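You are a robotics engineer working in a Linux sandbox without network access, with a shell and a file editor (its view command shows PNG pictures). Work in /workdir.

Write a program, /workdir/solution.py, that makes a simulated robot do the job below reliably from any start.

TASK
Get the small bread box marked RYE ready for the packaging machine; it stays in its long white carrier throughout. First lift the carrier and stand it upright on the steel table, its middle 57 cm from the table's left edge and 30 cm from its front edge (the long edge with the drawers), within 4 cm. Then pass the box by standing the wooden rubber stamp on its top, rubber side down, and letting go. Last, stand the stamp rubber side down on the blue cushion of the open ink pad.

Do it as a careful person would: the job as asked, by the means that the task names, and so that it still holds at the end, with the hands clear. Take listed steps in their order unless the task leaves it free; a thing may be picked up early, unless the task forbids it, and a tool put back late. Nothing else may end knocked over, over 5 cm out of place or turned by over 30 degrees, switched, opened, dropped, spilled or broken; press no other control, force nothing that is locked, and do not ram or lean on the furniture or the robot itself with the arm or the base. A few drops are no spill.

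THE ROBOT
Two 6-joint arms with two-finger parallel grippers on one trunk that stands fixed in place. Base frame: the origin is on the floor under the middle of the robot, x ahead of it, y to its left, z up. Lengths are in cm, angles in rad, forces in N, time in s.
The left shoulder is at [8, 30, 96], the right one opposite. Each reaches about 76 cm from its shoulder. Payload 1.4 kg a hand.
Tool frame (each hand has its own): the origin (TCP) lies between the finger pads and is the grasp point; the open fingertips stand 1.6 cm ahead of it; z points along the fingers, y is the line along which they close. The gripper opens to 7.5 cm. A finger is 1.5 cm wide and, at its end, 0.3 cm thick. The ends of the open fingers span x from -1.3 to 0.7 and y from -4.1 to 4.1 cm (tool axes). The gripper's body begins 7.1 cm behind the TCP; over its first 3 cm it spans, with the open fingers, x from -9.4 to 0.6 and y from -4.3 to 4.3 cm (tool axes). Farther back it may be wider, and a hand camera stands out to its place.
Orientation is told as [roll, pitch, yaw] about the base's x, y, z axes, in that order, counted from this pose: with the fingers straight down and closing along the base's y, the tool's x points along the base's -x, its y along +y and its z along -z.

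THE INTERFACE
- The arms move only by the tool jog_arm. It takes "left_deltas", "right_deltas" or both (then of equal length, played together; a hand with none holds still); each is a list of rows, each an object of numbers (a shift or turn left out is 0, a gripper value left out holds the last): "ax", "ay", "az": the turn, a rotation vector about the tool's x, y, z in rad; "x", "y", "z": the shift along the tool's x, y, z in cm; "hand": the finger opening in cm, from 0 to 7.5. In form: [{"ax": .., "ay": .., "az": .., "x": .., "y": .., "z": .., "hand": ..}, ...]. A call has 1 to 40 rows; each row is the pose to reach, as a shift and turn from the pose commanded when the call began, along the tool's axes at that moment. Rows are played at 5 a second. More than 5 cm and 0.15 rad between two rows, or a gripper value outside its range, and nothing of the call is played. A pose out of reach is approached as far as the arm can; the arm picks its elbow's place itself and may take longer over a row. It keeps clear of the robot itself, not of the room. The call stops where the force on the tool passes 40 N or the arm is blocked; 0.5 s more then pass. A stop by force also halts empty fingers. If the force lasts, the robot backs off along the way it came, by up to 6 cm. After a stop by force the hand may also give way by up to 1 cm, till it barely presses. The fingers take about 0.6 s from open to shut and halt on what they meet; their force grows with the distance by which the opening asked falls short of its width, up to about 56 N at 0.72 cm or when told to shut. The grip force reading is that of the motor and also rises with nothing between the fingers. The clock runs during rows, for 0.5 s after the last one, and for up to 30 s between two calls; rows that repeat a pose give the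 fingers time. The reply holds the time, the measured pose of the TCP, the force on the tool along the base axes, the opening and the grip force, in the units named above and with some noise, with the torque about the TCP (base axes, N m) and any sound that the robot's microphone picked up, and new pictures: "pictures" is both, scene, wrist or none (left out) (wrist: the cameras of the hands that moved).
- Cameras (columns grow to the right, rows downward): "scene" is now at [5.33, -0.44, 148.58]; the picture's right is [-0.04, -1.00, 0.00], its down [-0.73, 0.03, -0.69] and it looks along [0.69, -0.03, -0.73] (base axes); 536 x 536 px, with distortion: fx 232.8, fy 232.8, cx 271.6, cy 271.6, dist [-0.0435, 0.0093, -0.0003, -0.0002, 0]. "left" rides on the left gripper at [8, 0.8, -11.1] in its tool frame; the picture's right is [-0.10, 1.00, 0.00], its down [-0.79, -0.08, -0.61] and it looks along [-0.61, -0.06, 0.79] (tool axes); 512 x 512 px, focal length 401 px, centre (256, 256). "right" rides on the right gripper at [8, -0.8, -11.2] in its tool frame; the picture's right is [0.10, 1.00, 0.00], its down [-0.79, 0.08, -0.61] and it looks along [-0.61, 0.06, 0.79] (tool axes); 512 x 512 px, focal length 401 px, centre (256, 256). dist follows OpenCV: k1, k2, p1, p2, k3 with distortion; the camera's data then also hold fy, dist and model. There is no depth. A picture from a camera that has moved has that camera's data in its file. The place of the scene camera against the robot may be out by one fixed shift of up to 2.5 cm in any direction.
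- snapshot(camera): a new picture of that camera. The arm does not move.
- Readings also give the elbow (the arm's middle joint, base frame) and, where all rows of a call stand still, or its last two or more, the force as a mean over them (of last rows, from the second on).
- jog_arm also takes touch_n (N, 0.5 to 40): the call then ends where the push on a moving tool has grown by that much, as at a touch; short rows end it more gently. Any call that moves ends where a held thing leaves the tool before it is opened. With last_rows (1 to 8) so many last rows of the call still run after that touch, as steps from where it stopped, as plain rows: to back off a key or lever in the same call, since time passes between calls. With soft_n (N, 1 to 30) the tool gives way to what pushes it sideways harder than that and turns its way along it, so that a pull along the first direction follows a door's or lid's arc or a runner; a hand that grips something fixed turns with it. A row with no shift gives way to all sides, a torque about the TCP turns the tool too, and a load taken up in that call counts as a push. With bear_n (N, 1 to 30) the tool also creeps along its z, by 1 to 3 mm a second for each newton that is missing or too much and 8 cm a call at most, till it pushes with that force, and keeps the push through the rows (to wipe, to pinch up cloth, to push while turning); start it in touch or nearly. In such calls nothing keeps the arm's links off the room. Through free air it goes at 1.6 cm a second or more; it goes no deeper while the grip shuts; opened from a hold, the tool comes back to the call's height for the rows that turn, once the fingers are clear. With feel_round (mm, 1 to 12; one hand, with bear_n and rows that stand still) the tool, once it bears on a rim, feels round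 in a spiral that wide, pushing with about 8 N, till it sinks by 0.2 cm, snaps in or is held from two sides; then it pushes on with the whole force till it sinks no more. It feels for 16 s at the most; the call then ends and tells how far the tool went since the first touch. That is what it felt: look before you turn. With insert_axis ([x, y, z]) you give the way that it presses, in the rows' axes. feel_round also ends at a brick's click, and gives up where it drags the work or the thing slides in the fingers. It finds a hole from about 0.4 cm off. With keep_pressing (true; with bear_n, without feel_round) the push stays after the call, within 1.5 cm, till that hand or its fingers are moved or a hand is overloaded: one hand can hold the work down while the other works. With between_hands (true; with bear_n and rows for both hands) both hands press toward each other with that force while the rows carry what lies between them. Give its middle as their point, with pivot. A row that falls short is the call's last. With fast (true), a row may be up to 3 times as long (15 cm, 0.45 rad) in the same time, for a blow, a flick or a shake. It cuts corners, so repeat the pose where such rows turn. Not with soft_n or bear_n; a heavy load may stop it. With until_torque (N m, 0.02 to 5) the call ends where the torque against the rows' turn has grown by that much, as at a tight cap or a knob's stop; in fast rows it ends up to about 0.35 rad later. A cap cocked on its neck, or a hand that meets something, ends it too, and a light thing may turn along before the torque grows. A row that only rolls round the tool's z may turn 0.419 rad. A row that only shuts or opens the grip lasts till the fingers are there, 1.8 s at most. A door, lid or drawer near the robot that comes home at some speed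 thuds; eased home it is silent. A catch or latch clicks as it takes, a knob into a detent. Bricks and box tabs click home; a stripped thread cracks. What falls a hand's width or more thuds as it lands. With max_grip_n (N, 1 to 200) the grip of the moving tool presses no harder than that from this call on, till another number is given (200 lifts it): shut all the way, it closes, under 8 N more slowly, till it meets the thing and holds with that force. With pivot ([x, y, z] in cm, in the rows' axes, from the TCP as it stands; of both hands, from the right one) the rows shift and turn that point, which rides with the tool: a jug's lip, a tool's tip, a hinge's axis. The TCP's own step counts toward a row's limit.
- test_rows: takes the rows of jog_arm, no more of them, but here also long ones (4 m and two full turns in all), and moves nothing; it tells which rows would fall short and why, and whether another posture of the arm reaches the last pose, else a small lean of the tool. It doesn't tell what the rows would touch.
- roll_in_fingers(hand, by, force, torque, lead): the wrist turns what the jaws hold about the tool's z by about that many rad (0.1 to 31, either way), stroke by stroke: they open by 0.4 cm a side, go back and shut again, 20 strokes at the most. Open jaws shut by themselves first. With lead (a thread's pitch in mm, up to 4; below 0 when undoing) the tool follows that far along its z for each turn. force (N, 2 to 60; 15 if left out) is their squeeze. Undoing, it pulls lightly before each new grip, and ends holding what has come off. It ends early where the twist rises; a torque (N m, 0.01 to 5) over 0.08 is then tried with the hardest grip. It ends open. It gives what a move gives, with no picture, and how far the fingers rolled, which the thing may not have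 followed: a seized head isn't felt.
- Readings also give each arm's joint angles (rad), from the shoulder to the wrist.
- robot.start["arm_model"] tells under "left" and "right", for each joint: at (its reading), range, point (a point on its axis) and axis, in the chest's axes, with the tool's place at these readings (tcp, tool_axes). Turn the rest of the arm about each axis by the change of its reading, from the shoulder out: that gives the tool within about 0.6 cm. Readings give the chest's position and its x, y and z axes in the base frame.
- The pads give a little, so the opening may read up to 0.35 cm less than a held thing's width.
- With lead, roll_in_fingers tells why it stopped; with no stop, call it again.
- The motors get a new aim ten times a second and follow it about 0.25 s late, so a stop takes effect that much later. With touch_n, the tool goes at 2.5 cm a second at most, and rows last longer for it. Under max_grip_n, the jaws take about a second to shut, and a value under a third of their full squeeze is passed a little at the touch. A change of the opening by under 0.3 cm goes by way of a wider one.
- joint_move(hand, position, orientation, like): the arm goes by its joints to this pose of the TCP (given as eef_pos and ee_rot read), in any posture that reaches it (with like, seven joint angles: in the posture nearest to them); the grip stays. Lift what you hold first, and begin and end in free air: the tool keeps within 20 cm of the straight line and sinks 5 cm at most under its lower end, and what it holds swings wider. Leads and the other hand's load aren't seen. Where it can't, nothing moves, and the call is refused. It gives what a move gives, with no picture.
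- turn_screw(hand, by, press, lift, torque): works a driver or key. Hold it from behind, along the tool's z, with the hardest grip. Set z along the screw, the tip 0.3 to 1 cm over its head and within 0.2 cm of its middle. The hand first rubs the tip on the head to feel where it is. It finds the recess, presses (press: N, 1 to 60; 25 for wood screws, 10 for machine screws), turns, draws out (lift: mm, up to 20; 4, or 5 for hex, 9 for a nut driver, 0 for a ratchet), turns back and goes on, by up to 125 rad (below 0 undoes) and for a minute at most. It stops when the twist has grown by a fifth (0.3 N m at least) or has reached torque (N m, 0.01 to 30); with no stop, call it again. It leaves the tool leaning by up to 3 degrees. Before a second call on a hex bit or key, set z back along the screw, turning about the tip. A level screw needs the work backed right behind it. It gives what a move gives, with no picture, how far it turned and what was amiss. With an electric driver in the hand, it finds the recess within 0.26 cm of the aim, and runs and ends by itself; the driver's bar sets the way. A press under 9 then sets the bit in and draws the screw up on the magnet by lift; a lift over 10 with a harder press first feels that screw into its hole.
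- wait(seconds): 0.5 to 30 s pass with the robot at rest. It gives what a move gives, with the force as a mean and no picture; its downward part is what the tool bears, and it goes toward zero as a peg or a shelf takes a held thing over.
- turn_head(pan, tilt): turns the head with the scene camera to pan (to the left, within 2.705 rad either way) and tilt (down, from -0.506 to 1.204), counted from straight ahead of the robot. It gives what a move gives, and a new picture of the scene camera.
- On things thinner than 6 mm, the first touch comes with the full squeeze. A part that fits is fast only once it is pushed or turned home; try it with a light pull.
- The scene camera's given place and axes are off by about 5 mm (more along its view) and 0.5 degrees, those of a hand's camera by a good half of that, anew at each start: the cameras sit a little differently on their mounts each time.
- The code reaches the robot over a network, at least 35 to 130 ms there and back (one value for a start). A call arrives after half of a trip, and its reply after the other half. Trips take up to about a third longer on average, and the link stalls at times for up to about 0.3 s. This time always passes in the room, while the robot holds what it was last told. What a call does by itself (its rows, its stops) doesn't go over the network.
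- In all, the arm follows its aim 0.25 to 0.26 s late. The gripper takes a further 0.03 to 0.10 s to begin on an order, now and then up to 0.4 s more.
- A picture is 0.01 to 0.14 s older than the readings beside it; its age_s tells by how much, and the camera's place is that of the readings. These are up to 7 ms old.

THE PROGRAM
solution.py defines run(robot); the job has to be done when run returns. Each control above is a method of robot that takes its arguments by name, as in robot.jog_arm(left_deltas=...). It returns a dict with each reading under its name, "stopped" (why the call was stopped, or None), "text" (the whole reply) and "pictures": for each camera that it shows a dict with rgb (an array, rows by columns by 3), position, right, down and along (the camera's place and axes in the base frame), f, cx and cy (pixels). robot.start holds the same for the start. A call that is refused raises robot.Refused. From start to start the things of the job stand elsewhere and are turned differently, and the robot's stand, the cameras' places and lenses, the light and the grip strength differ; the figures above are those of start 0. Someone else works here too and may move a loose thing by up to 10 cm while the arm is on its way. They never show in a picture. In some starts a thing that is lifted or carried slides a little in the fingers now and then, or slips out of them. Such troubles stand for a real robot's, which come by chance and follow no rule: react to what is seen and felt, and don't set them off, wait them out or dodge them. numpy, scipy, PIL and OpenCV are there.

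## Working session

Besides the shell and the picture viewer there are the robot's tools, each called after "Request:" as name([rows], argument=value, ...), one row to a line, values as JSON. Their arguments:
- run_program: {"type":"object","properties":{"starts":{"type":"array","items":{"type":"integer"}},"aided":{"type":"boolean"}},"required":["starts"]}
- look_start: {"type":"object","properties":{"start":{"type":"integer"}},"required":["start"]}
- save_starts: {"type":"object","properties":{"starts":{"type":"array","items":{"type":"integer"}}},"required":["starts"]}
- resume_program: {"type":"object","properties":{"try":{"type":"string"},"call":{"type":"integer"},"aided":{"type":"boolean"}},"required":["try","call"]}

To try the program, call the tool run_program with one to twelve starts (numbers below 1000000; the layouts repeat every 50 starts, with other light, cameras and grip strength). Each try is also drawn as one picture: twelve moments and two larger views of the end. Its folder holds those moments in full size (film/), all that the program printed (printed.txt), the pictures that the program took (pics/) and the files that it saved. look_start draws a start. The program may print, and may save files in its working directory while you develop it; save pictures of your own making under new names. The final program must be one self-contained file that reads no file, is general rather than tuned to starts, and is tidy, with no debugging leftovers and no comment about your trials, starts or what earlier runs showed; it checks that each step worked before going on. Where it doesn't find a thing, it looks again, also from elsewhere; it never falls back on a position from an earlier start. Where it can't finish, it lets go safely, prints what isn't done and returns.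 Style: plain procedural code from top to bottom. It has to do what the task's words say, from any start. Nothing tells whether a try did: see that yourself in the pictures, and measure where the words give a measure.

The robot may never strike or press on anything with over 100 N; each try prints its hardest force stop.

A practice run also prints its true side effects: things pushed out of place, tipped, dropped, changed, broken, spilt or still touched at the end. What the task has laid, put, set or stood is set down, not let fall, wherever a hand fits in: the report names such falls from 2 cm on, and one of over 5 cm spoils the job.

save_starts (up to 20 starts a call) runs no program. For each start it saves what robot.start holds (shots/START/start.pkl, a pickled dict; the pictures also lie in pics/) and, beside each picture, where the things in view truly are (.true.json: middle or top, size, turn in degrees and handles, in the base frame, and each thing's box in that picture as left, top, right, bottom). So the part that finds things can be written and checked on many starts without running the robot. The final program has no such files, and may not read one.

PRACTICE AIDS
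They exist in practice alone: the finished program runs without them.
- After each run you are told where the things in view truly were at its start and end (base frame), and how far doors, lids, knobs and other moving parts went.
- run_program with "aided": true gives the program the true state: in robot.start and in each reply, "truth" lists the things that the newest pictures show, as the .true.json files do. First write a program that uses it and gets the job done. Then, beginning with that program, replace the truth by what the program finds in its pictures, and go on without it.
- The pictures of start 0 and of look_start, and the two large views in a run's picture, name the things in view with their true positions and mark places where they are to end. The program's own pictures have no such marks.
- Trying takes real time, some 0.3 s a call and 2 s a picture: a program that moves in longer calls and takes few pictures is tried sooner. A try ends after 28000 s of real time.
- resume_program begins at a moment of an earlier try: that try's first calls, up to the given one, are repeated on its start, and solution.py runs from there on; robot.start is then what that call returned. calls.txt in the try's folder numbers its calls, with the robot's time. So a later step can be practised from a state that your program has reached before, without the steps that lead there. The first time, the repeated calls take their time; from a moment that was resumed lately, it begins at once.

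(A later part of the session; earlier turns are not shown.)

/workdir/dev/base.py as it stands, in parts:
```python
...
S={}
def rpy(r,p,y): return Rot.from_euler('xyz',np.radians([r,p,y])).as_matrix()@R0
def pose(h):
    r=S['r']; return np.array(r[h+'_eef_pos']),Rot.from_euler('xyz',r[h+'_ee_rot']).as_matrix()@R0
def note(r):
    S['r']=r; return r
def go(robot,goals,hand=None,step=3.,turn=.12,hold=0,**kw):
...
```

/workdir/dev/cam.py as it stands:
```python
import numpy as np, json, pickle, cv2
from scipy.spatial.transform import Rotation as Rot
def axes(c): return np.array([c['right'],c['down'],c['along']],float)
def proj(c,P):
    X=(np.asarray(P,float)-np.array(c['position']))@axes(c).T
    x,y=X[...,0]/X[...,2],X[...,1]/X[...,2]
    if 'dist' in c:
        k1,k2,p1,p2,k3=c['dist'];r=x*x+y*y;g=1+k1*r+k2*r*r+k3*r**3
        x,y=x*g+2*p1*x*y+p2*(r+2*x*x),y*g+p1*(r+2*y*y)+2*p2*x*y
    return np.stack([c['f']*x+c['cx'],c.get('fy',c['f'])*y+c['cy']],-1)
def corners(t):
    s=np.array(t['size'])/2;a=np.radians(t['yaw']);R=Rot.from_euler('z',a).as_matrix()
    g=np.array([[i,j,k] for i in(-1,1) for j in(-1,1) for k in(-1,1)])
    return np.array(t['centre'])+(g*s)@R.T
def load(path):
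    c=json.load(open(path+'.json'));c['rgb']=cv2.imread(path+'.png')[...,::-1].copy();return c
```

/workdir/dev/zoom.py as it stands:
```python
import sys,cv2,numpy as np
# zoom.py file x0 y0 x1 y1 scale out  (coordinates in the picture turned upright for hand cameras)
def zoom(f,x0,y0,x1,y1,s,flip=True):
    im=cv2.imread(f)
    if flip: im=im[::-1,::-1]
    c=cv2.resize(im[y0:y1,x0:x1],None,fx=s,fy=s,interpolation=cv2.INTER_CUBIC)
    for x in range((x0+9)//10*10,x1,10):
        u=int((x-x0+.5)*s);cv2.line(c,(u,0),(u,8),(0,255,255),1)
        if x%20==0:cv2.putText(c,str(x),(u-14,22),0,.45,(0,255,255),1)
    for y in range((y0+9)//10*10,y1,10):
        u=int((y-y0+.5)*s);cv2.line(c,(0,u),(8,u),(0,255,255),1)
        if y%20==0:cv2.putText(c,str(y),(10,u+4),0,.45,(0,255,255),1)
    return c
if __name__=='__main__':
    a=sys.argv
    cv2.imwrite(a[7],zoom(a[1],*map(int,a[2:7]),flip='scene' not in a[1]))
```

View /workdir/dev/z1.png

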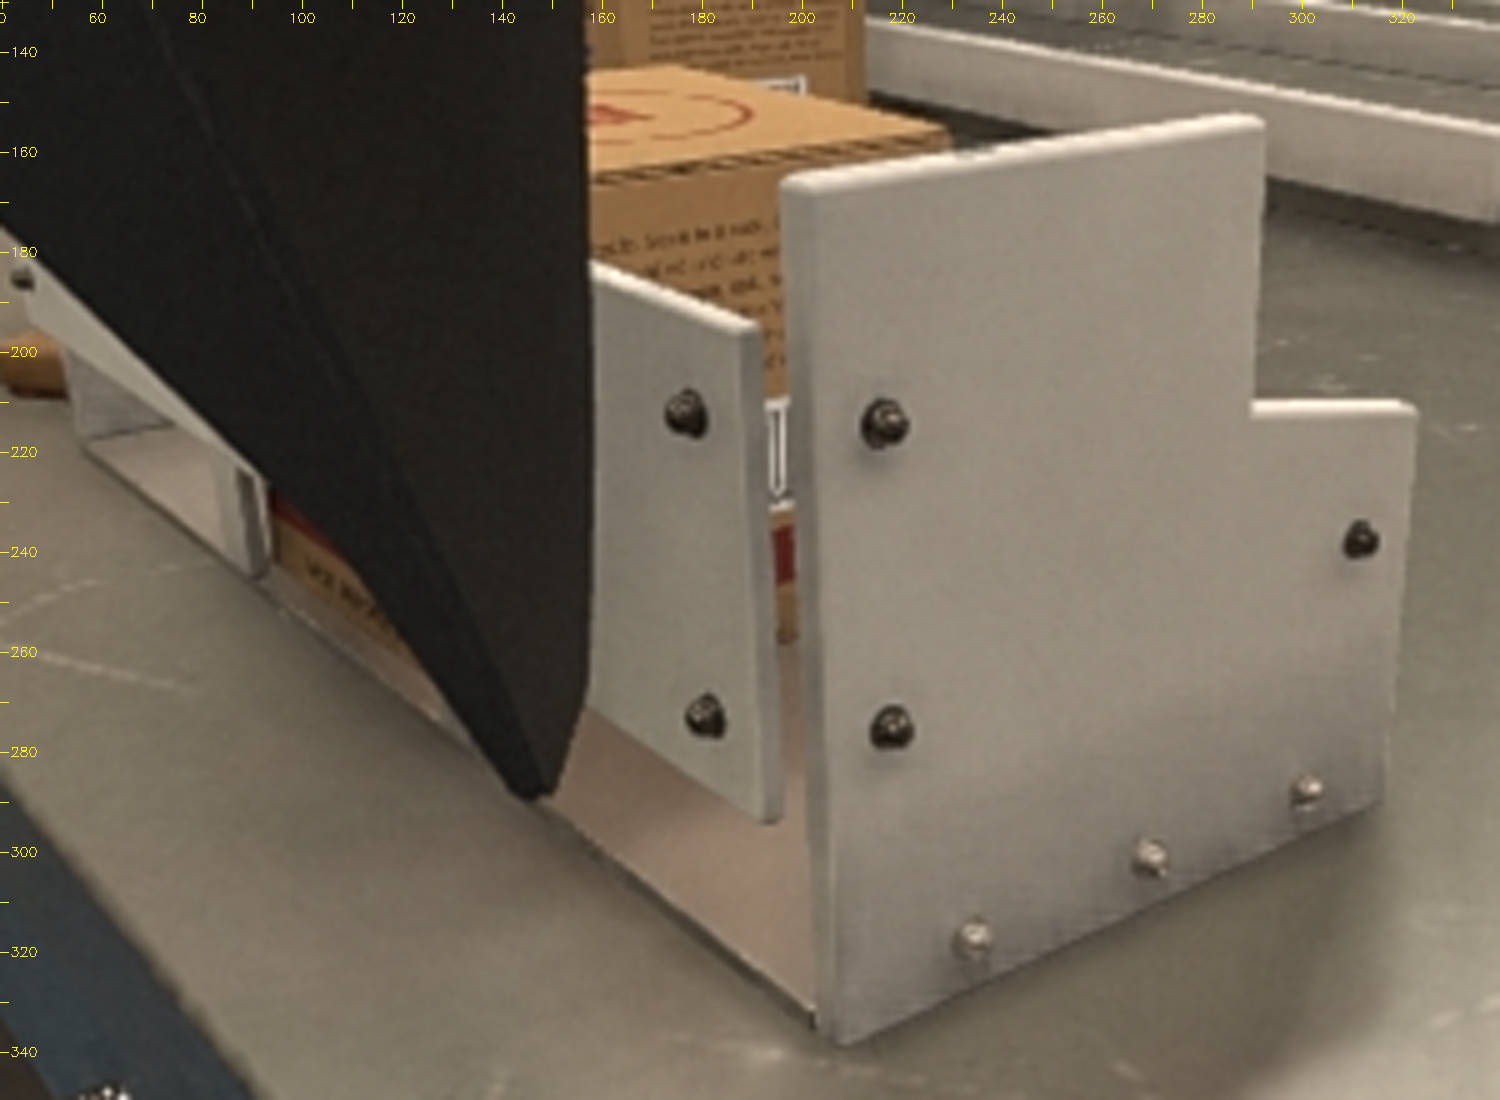

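View /workdir/dev/z2.png

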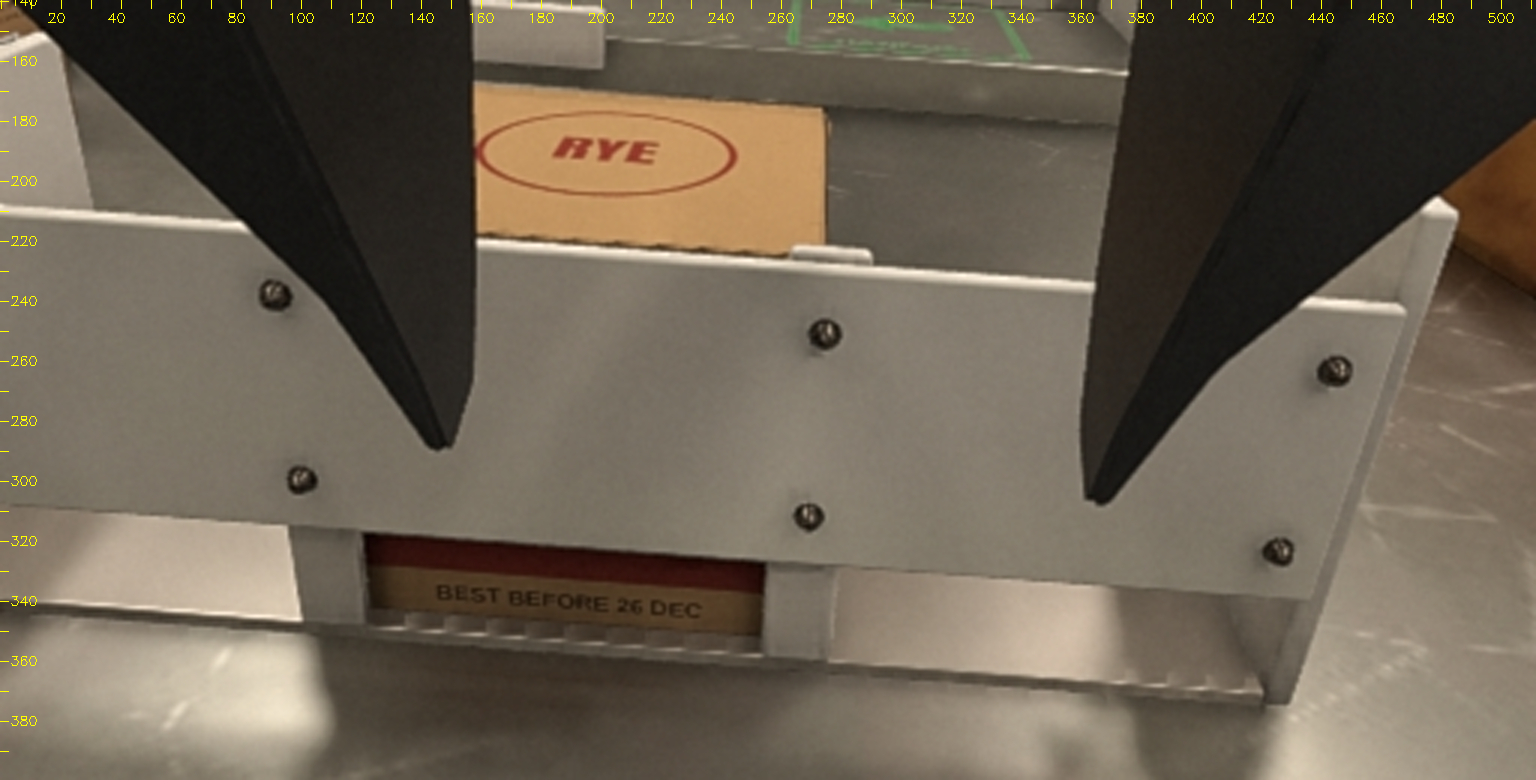

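View /workdir/dev/z3.png

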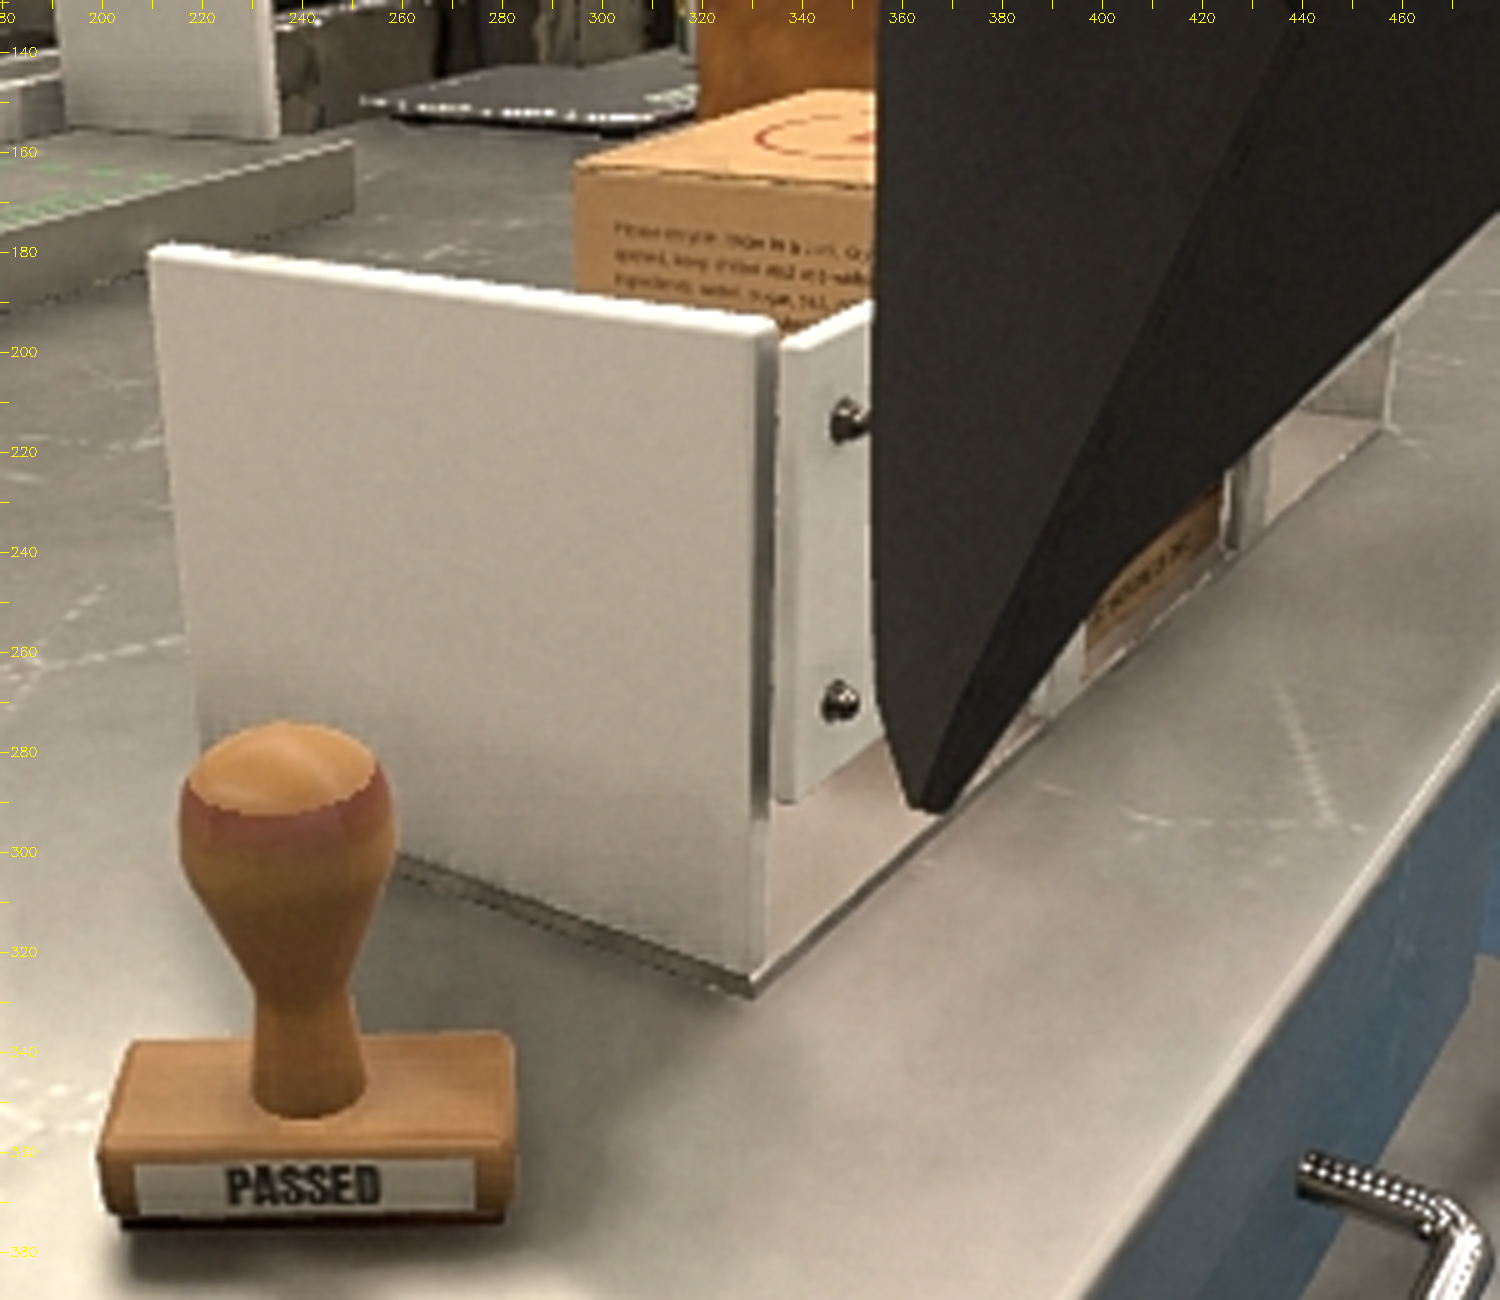

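View /workdir/dev/z4.png

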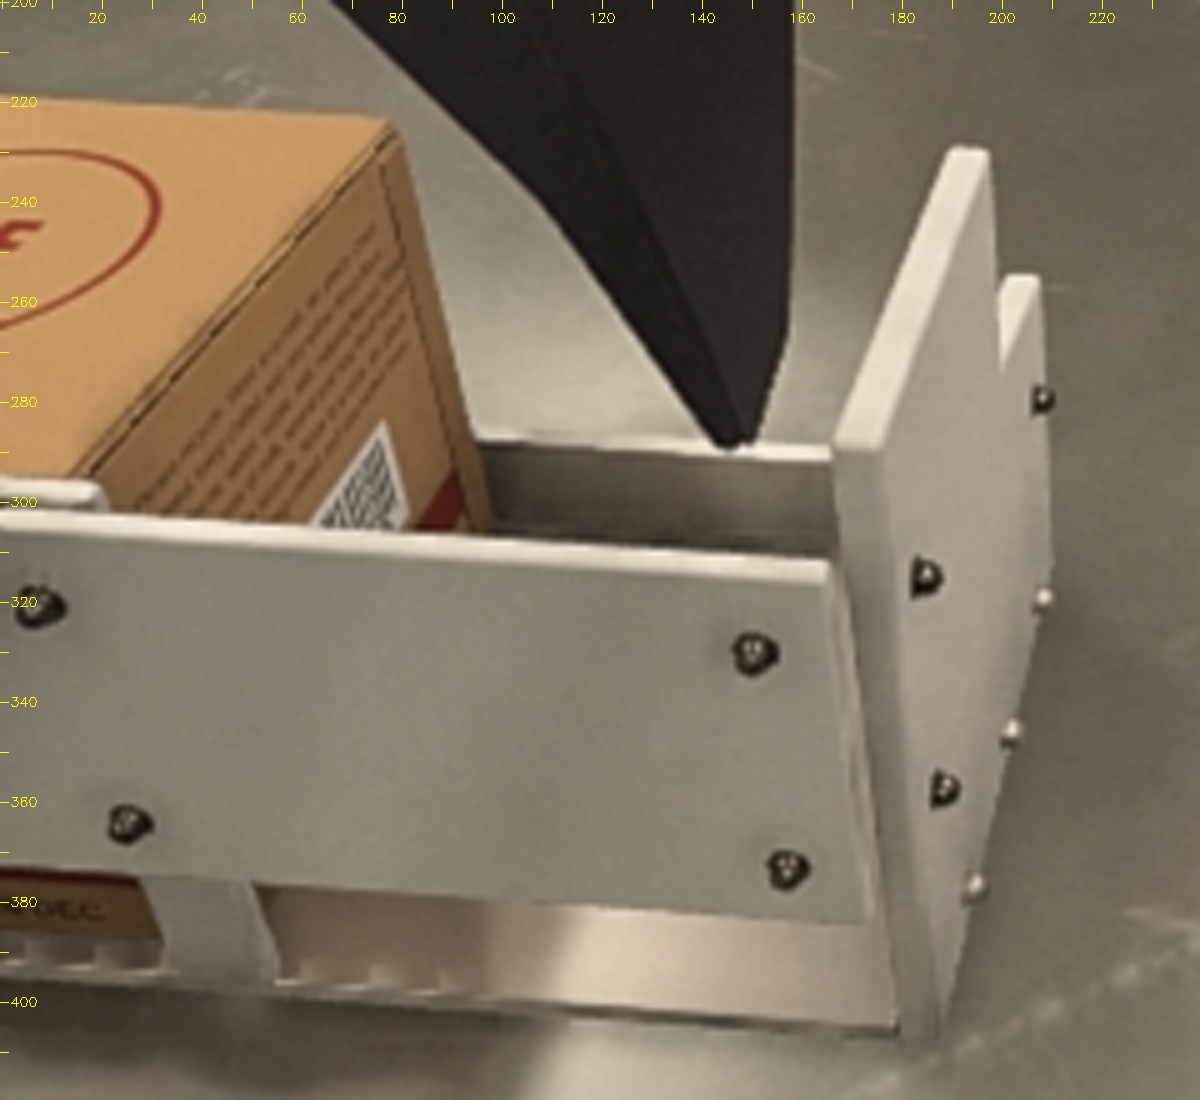

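```bash
cd /workdir/dev; cat > ba.py <<'E'
from cam import *
from scipy.optimize import least_squares
G0=dict(xf=-7,xb=7.3,yRo=-19,yRi=-18.2,yLo=19.3,yLi=18.5,hR=13.8,xn=3,hn=8,hL=12,xw=-7,zt=11,zb=4,ywr=-18,ywl=18,y1=17,y2=6,y3=-6,y4=-17,z1=10,z2=5,xbolt=-7.2,sx1=-5,sx2=6,sz1=10,sz2=5,sz3=6)
def pts(g):
    g=type('G',(),g)
    return dict(Rtof=(g.xf,g.yRo,g.hR),Rtif=(g.xf,g.yRi,g.hR),Rton=(g.xn,g.yRo,g.hR),Rtin=(g.xn,g.yRi,g.hR),Rnc=(g.xn,g.yRo,g.hn),Rnb=(g.xb,g.yRo,g.hn),Rbb=(g.xb,g.yRo,0),Rbf=(g.xf,g.yRo,0),
     Ftr=(g.xw,g.ywr,g.zt),Fbr=(g.xw,g.ywr,g.zb),Ftl=(g.xw,g.ywl,g.zt),Fbl=(g.xw,g.ywl,g.zb),
     **{f'b{i}{j}':(g.xbolt,getattr(g,f'y{i}'),getattr(g,f'z{j}')) for i in(1,2,3,4) for j in(1,2)},
     s1=(g.sx1,g.yRo-.3,g.sz1),s2=(g.sx1,g.yRo-.3,g.sz2),s3=(g.sx2,g.yRo-.3,g.sz3),
     Bbr=(6.5,-5.9,11.5),Bbl=(6.5,6.1,11.5),Ltob=(g.xb,g.yLo,g.hL),Ltib=(g.xb,g.yLi,g.hL),Ltof=(g.xf,g.yLo,g.hL),Ltif=(g.xf,g.yLi,g.hL),Lbf=(g.xf,g.yLo,0))
O={'006_right':((40,130,5),dict(Rtof=(806,186),Rtif=(780,178),Rton=(1265,120),Rnc=(1254,418),Rnb=(1418,410),Rbb=(1382,803),Rbf=(842,1048),Ftr=(742,332),Fbr=(765,824),b41=(686,412),b42=(705,716),Bbr=(948,128),Bbl=(675,66),s1=(884,424),s2=(891,726),s3=(1360,538))),
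'008_right':((0,140,3),dict(b21=(275,295),b22=(301,479),b31=(825,333),b32=(808,516),b41=(1335,370),b42=(1278,551),Ftr=(1408,315),Fbr=(1308,600),Rtof=(1459,214),Rbf=(1291,704),Bbr=(828,110))),
'006_left':((180,130,5),dict(Ltob=(151,252),Ltof=(755,328),Ltif=(778,318),Lbf=(752,999),Ftl=(797,345),Fbl=(793,803),b11=(848,420),b12=(840,701),Bbl=(575,162),Bbr=(822,90))),
'004_right':((0,200,5),dict(b31=(42,606),b32=(130,824),b41=(754,653),b42=(788,869),Rtif=(833,445),Rtof=(881,450),Rtin=(950,147),Rton=(990,149),Rnb=(1039,276),Rbf=(940,1040),Ftr=(826,583),Fbr=(868,922),Bbr=(393,120),s1=(926,577),s2=(944,788),s3=(1042,399)))}
C={n:load('../runs/004_start0/pics/'+n) for n in O}
K=list(G0);org=np.array([54.5,-15.4,86])
def res(x):
    g=dict(zip(K,x));P=pts(g);o=[]
    for i,(n,((x0,y0,s),ob)) in enumerate(O.items()):
        d=x[len(K)+6*i:][:6];c=dict(C[n]);c['position']=np.array(c['position'])+d[:3]
        R=Rot.from_rotvec(d[3:]).as_matrix()
        for k in('right','down','along'):c[k]=R@np.array(c[k])
        for k,(a,b) in ob.items():
            o+=list(proj(c,org+P[k])-[512-(x0+a/s),512-(y0+b/s)])
        o+=list(d[:3]/1.0)+list(d[3:]/.05)
    o+=[(g['hR']-13.8)*20,(g['xb']-7.3)*10,(g['yLo']-19.35)*10,(g['yRo']+18.85)*5]
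    return np.array(o)
r=least_squares(res,np.r_[list(G0.values()),np.zeros(24)])
print({k:round(float(v),2) for k,v in zip(K,r.x)});print(np.std(r.fun))
for i,n in enumerate(O):
    d=r.x[len(K)+6*i:][:6];print(n,np.round(d[:3],2),np.round(np.degrees(d[3:]),1))
print(np.round(r.fun,1))
E
python3 ba.py
```

```text
{'xf': -5.78, 'xb': 7.22, 'yRo': -19.02, 'yRi': -18.33, 'yLo': 19.33, 'yLi': 18.65, 'hR': 13.78, 'xn': 3.04, 'hn': 8.48, 'hL': 11.97, 'xw': -6.45, 'zt': 11.71, 'zb': 3.98, 'ywr': -18.24, 'ywl': 19.2, 'y1': 18.06, 'y2': 6.19, 'y3': -5.93, 'y4': -17.03, 'z1': 10.33, 'z2': 5.46, 'xbolt': -6.68, 'sx1': -4.81, 'sx2': 5.64, 'sz1': 10.38, 'sz2': 5.58, 'sz3': 6.16}
0.5741090869681278
006_right [ 0.33 -0.15 -0.43] [ 0.5  2.3 -0.6]
008_right [ 0.18  0.18 -0.42] [-0.9  0.2 -1.9]
006_left [ 0.13  0.75 -0.14] [ 0.4 -1.6 -1.1]
004_right [ 0.07  0.12 -0.06] [-0.2  1.3 -2. ]
[ 0.1  0.1  0.5  0.1 -1.1 -0.3 -0.  -4.   0.4  3.2  0.1 -0.   0.4  0.3
  0.5 -0.2 -0.2  0.  -0.1  0.1 -0.3  0.3 -0.3 -0.4  0.5 -0.  -0.1  0.4
 -0.2  0.2 -0.1  0.2  0.3 -0.2 -0.4  0.2  0.8 -0.2  0.1  0.3 -0.2  0.
  0.1 -0.4 -0.1 -0.3 -0.1 -0.4 -0.1 -0.3  0.7  0.5 -0.5  0.2 -0.2  0.2
  0.4 -0.  -0.2  0.1  0.2  0.2 -0.4 -0.3  0.1 -0.6 -0.2 -0.5 -0.1  0.2
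  0.1  0.2  0.4 -0.3 -0.5 -0.3  0.2 -0.2  0.2  0.5  0.1  0.1 -0.3 -0.1
  0.1  0.4  0.1  0.8 -0.1  0.1 -0.6 -0.4  0.1  0.1 -0.1  0.4  0.1 -0.4
  0.3 -0.2  0.1  0.1  0.4  0.5 -0.5 -0.1  0.  -0.2  0.4  1.5  0.7  0.3
 -0.3  0.2 -0.2 -0.2 -0.  -1.  -0.4 -0.6 -0.3 -0.2 -0.1 -0.3  0.1  0.1
 -0.1 -0.1  0.4 -0.7 -0.3 -0.8 -0.2 -0.8]
```

```bash
cd /workdir/dev; P=../runs/004_start0/pics
python3 zoom.py $P/004_left.png 0 0 512 340 3 z1.png
python3 zoom.py $P/008_scene.png 120 160 500 380 4 z2.png; cp $P/003_scene.png z3.png
```

```text
(no output)
```

View /workdir/dev/z1.png

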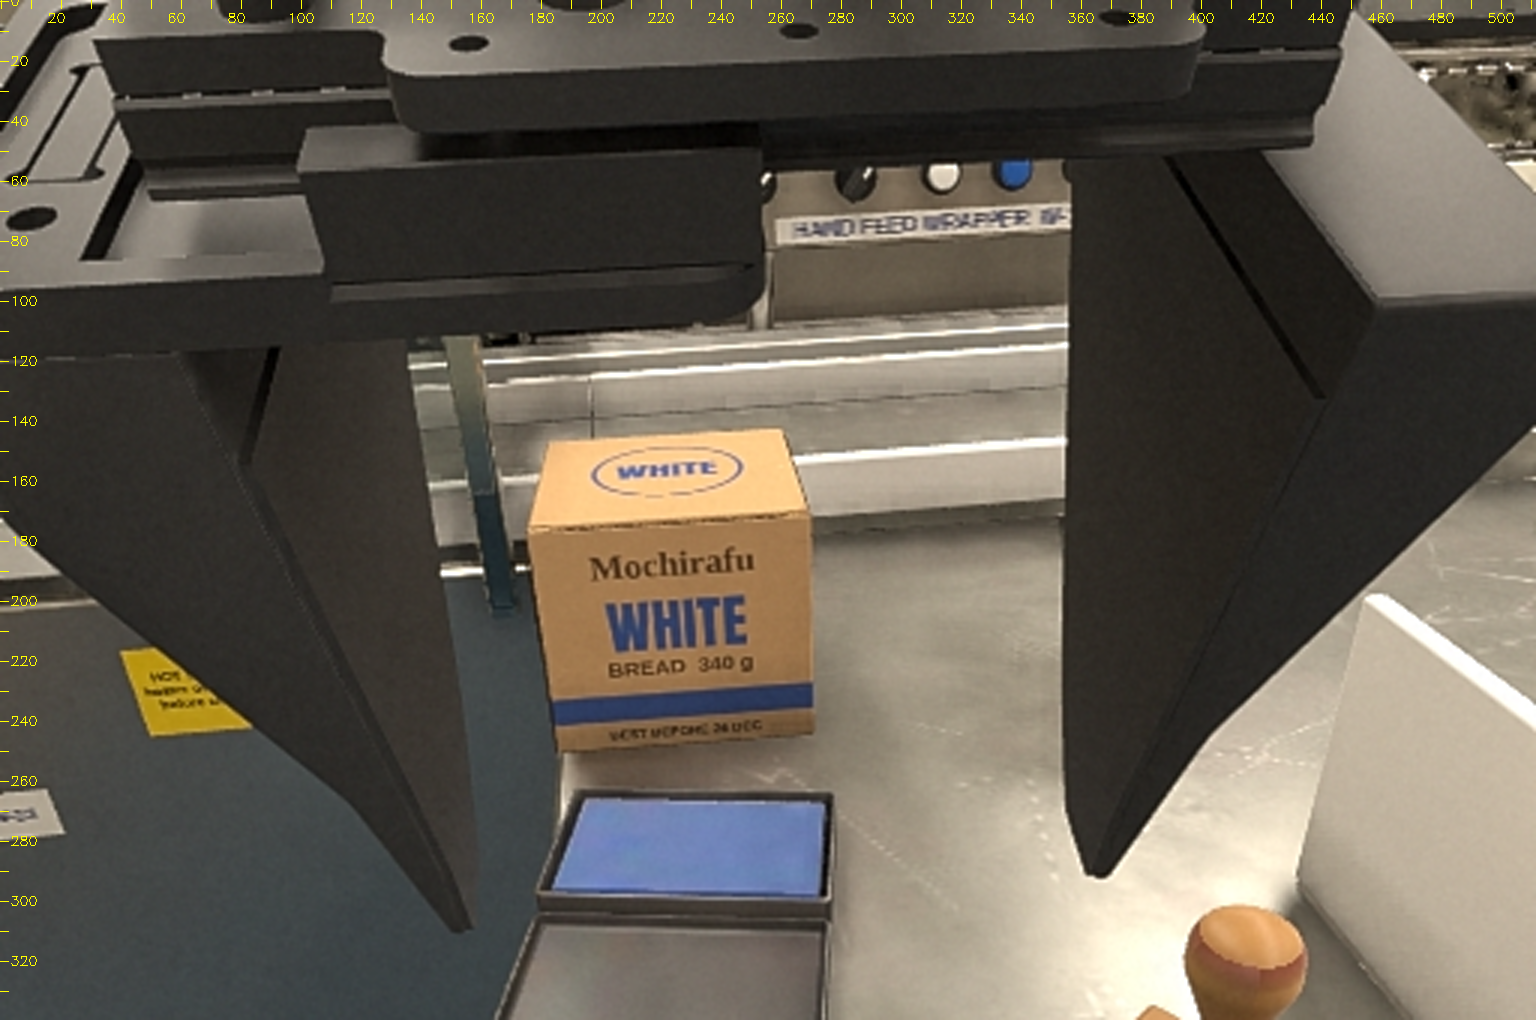

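View /workdir/dev/z2.png

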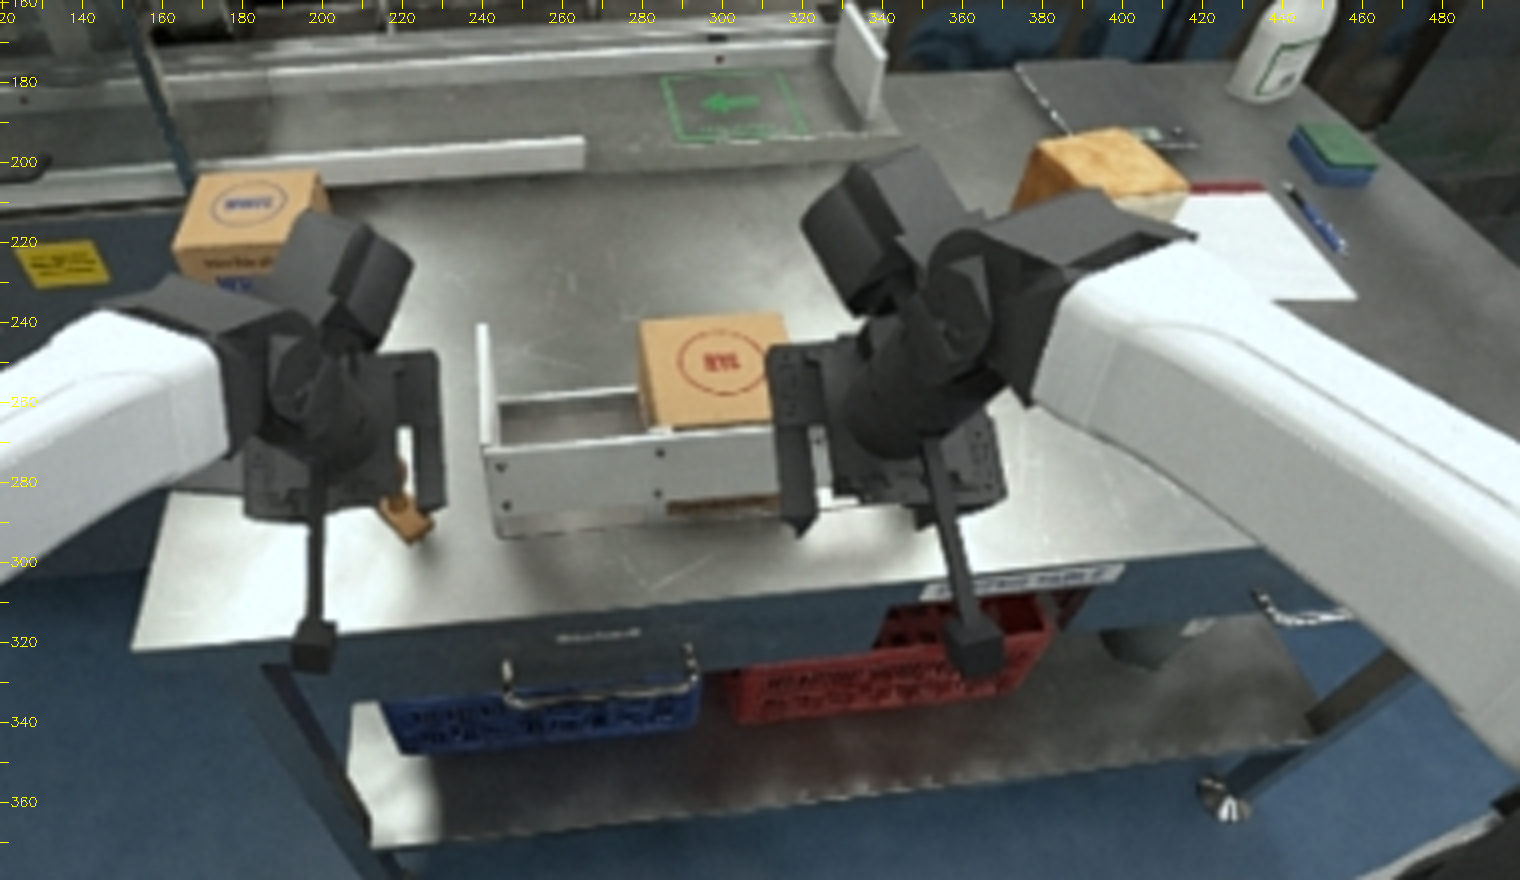

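View /workdir/dev/z3.png

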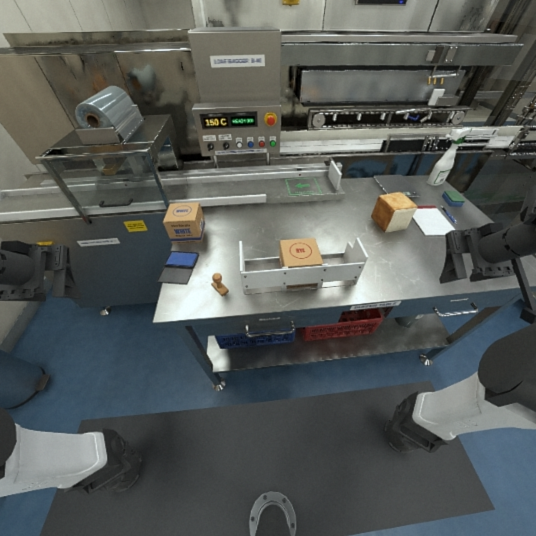

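```bash
cd /workdir/dev; python3 - <<'E'
import numpy as np
pos=np.array([8,.8,-11.1]);A=np.array([[-.10,1,0],[-.79,-.08,-.61],[-.61,-.06,.79]]);A/=np.linalg.norm(A,axis=1)[:,None]
def bp(a,b,y):
    u,v=512-a/3,512-b/3
    d=np.array([(u-256)/401,(v-256)/401,1])@A
    return np.round(pos+d*(y-pos[1])/d[1],2)
print('right finger (y=-3.75)')
for p in [(1087,876),(1066,810),(1064,600),(1072,170),(1097,874),(1150,765),(1325,400),(1380,308),(1165,160),(1268,150)]: print(p,bp(*p,-3.75))
print('left finger')
for p in [(472,930),(477,850),(440,550),(408,345),(462,932),(245,465),(178,355)]: print(p,bp(*p,3.75))
E
```

```text
right finger (y=-3.75)
(1087, 876) [ 0.63 -3.75  1.04]
(1066, 810) [-0.36 -3.75  1.06]
(1064, 600) [-2.02 -3.75 -0.95]
(1072, 170) [-4.66 -3.75 -4.79]
(1097, 874) [ 0.82 -3.75  0.71]
(1150, 765) [ 0.98 -3.75 -1.56]
(1325, 400) [ 1.28 -3.75 -6.06]
(1380, 308) [ 1.43 -3.75 -6.85]
(1165, 160) [-2.36 -3.75 -5.98]
(1268, 150) [-0.61 -3.75 -6.88]
left finger
(472, 930) [0.03 3.75 2.05]
(477, 850) [-1.2   3.75  2.08]
(440, 550) [-3.69  3.75 -0.91]
(408, 345) [-4.91  3.75 -3.  ]
(462, 932) [0.37 3.75 1.53]
(245, 465) [ 0.87  3.75 -5.77]
(178, 355) [ 1.15  3.75 -6.82]
```

```bash
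cd /workdir; cat dev/base.py > solution.py; cat >> solution.py <<'E'
def truth(name):
    return [t for t in S['r']['truth'] if t['name']==name][0]
def show():
    for t in S['r']['truth']:
        if 'carrier' in t['name'] or 'rye' in t['name']: print('   ',t['name'],t['centre'],t['yaw'],t['tilt'],t['foot_top_z'])
def run(robot):
    note(robot.start)
    C=np.array(truth('walled loaf carrier')['centre']);C[2]=86
    tb=truth('buffer table')['top'];G=np.array([tb[0]-9,tb[1]+14,86])
    L,Rr=pose('left'),pose('right')
    go(robot,{'left':(L[0]+[0,0,9],L[1]),'right':(Rr[0]+[0,0,9],Rr[1])})
    go(robot,{'left':([36,30,108],rpy(0,-60,0)),'right':([36,-30,108],rpy(0,-60,0))})
    al=np.radians(20);R=rpy(0,-70,0)
    zf=lambda x,c:11.85+c-(x+5.9)*np.tan(al)+.65/np.cos(al)
    off={'left':np.array([-2.5,19,zf(-2.5,.1)]),'right':np.array([.5,-18.65,zf(.5,.6)])}
    at=lambda c:{h:(c+o,R) for h,o in off.items()}
    go(robot,at(C+[-8,0,7]),pictures='both')
    go(robot,at(C+[0,0,4]),pictures='both')
    go(robot,at(C),step=1)
    go(robot,at(C),step=1,pictures='both')
    print(note(robot.wait(seconds=1))['text'])
    go(robot,{h:pose(h) for h in off},hand=0,hold=3,pictures='both');show()
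    print(note(robot.wait(seconds=1))['text'])
    go(robot,at(C+[0,0,5]),step=1,pictures='both');show()
    print(note(robot.wait(seconds=1))['text'])
    go(robot,at(C+[0,0,5]),step=1,pictures='both');show()
    go(robot,at((C+G)/2+[0,0,5]),step=1.5,pictures='both');show()
    go(robot,at(G+[-2,2,4]),step=1.5,pictures='both');show()
    print(S['r']['text'])
    go(robot,at(G+[0,0,3]),step=1,pictures='both');show()
    print(S['r']['text'])
    go(robot,{h:(pose(h)[0]-[0,0,3.5],R) for h in off},step=.7,pictures='both');show()
    print(S['r']['text'])
    go(robot,{h:pose(h) for h in off},hand=5,hold=3,pictures='both');show()
    go(robot,{h:(pose(h)[0]+[-8,0,4],R) for h in off},pictures='both');show()
E
```

```text
(no output)
```

Request:
run_program(starts=[0], aided=true)

```text
start 0: the program ran to its end; ended at 29 s after 18 calls; force stops 0; side effects: none; picture: runs/005_start0/film.png
truly, at the start (base frame, cm): walled loaf carrier middle [54.5, -15.4, 92.9], turned 0.0 degrees; buffer table top [80.0, -39.0, 86.0], turned -90.0 degrees; rubber stamp middle [51.5, 11.6, 89.9], turned -143.0 degrees; small rye bread box middle [55.0, -15.3, 92.0], turned -90.0 degrees; ink pad top [66.2, 26.2, 87.4], turned 79.0 degrees; ink pad middle [62.6, 26.9, 86.8], turned 79.0 degrees; tool drawer middle [57.5, -4.0, 74.3], slid to 0.0 (shut 0.0, open 36.0); small white bread box middle [82.0, 25.7, 91.5], turned -92.0 degrees
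truly, at the end (base frame, cm): walled loaf carrier middle [69.0, -22.4, 92.9], turned -3.0 degrees; buffer table top [80.0, -39.0, 86.0], turned -90.0 degrees; small rye bread box middle [69.5, -22.4, 92.0], turned -93.0 degrees; ink pad top [66.2, 26.2, 87.4], turned 79.0 degrees; bread block middle [80.0, -60.0, 91.9]; tool drawer middle [57.5, -4.0, 74.3], slid to 0.0 (shut 0.0, open 36.0); ink pad middle [62.6, 26.9, 86.8], turned 79.0 degrees; supply drawer middle [57.5, -74.0, 74.3], slid to 0.0 (shut 0.0, open 36.0)
truly, parts that move: tool drawer slides from 0 (shut) to 360 (open) mm: 0 at the start, 0 to 0 on the way, 0 at the end; supply drawer slides from 0 (shut) to 360 (open) mm: 0 at the start, 0 to 0 on the way, 0 at the end; feed pusher slides from 0 (shut) to 1280 (open) mm: 0 at the start, 0 to 0 on the way, 0 at the end
ad)
right_eef_pos: [68.44, -42.05, 100.89]
right_ee_rot: [0.054, -1.206, -0.028]
right_force: [-17.7, -4.0, -7.2]
right_ft_torque: [0.98, -0.63, 2.88]
right_gripper_width: 3.94
right_gripper_force: 56.2
right_joint angles: [-0.253, 0.66, 0.0, 1.278, 0.01, 1.307, -0.082]
right_elbow: [23.6, -34.57, 116.89]
left joints allow a turn about the tool's z of: [0.0, 0.0]
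right joints allow a turn about the tool's z of: [2.094, -1.92]
chest position: [0.02, 0.01, 96.01]
chest axes: [[1.0, 0.0, -0.0003], [0.0, 1.0, 0.0001], [0.0003, -0.0001, 1.0]]
head pan, tilt: [-0.045, 0.815]
left aim [65.6 -3.1 98.7] err [ 0.62 -0.51 -0.2 ] [ 0.2 -0.6  0.2] F [-0.7, 10.8, -6.9] w 0.86 56.1 None 26.1
right aim [ 68.4 -42.   97.4] err [ 0.62 -0.31  1.19] [-1.  -0.6  1.4] F [-3.8, -9.8, 1.2] w 3.94 56.0 None 26.1
    walled loaf carrier [69.0, -22.3, 93.1] -3.0 1 [86.0, 100.2]
    small rye bread box [69.5, -22.2, 92.2] -93.0 1 [86.5, 97.8]
clock: 26.1
left_eef_pos: [66.17, -3.58, 98.47]
left_ee_rot: [0.009, -1.232, -0.005]
left_force: [-0.7, 10.8, -6.9]
left_ft_torque: [-0.3, -0.19, -1.25]
left_gripper_width: 0.86
left_gripper_force: 56.1
left_joint angles: [0.632, 1.059, 0.0, 0.665, 0.258, 2.164, 0.237]
left_elbow: [26.2, 15.22, 108.9]
right_eef_pos: [69.06, -42.36, 98.58]
right_ee_rot: [-0.051, -1.232, 0.072]
right_force: [-3.8, -9.8, 1.2]
right_ft_torque: [0.97, 0.28, 3.35]
right_gripper_width: 3.94
right_gripper_force: 56.0
right_joint angles: [-0.251, 0.693, 0.0, 1.339, -0.11, 1.318, -0.11]
right_elbow: [24.31, -34.69, 116.31]
left joints allow a turn about the tool's z of: [0.349, -1.745]
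right joints allow a turn about the tool's z of: [2.094, -1.92]
chest position: [0.01, 0.01, 96.01]
chest axes: [[1.0, 0.0, -0.0002], [0.0, 1.0, 0.0001], [0.0002, -0.0001, 1.0]]
head pan, tilt: [-0.045, 0.815]
left aim [66.2 -3.6 98.5] err [-1.49 -5.1   6.81] [-9.5 -9.  -3.4] F [2.6, -3.3, 0.3] w 4.99 0.0 None 27.7
right aim [ 69.1 -42.4  98.6] err [1.23 0.06 1.74] [-0.6 -4.2 -7.5] F [-0.8, 0.2, -1.3] w 5.06 0.1 None 27.7
    walled loaf carrier [69.0, -22.4, 92.9] -3.0 0 [86.0, 99.8]
    small rye bread box [69.5, -22.4, 92.0] -93.0 0 [86.5, 97.5]
left aim [ 56.7  -8.7 109.3] err [0.2  0.35 0.37] [-1.1 -0.9 -0.1] F [4.2, -3.9, -0.5] w 4.99 0.1 None 28.9
right aim [ 62.3 -42.3 104.3] err [ 0.62 -0.04  0.68] [ 0.1 -1.8 -0.7] F [8.4, -1.5, 0.5] w 5.06 0.0 None 28.9
    walled loaf carrier [69.0, -22.4, 92.9] -3.0 0 [86.0, 99.8]
    small rye bread box [69.5, -22.4, 92.0] -93.0 0 [86.5, 97.5]
```

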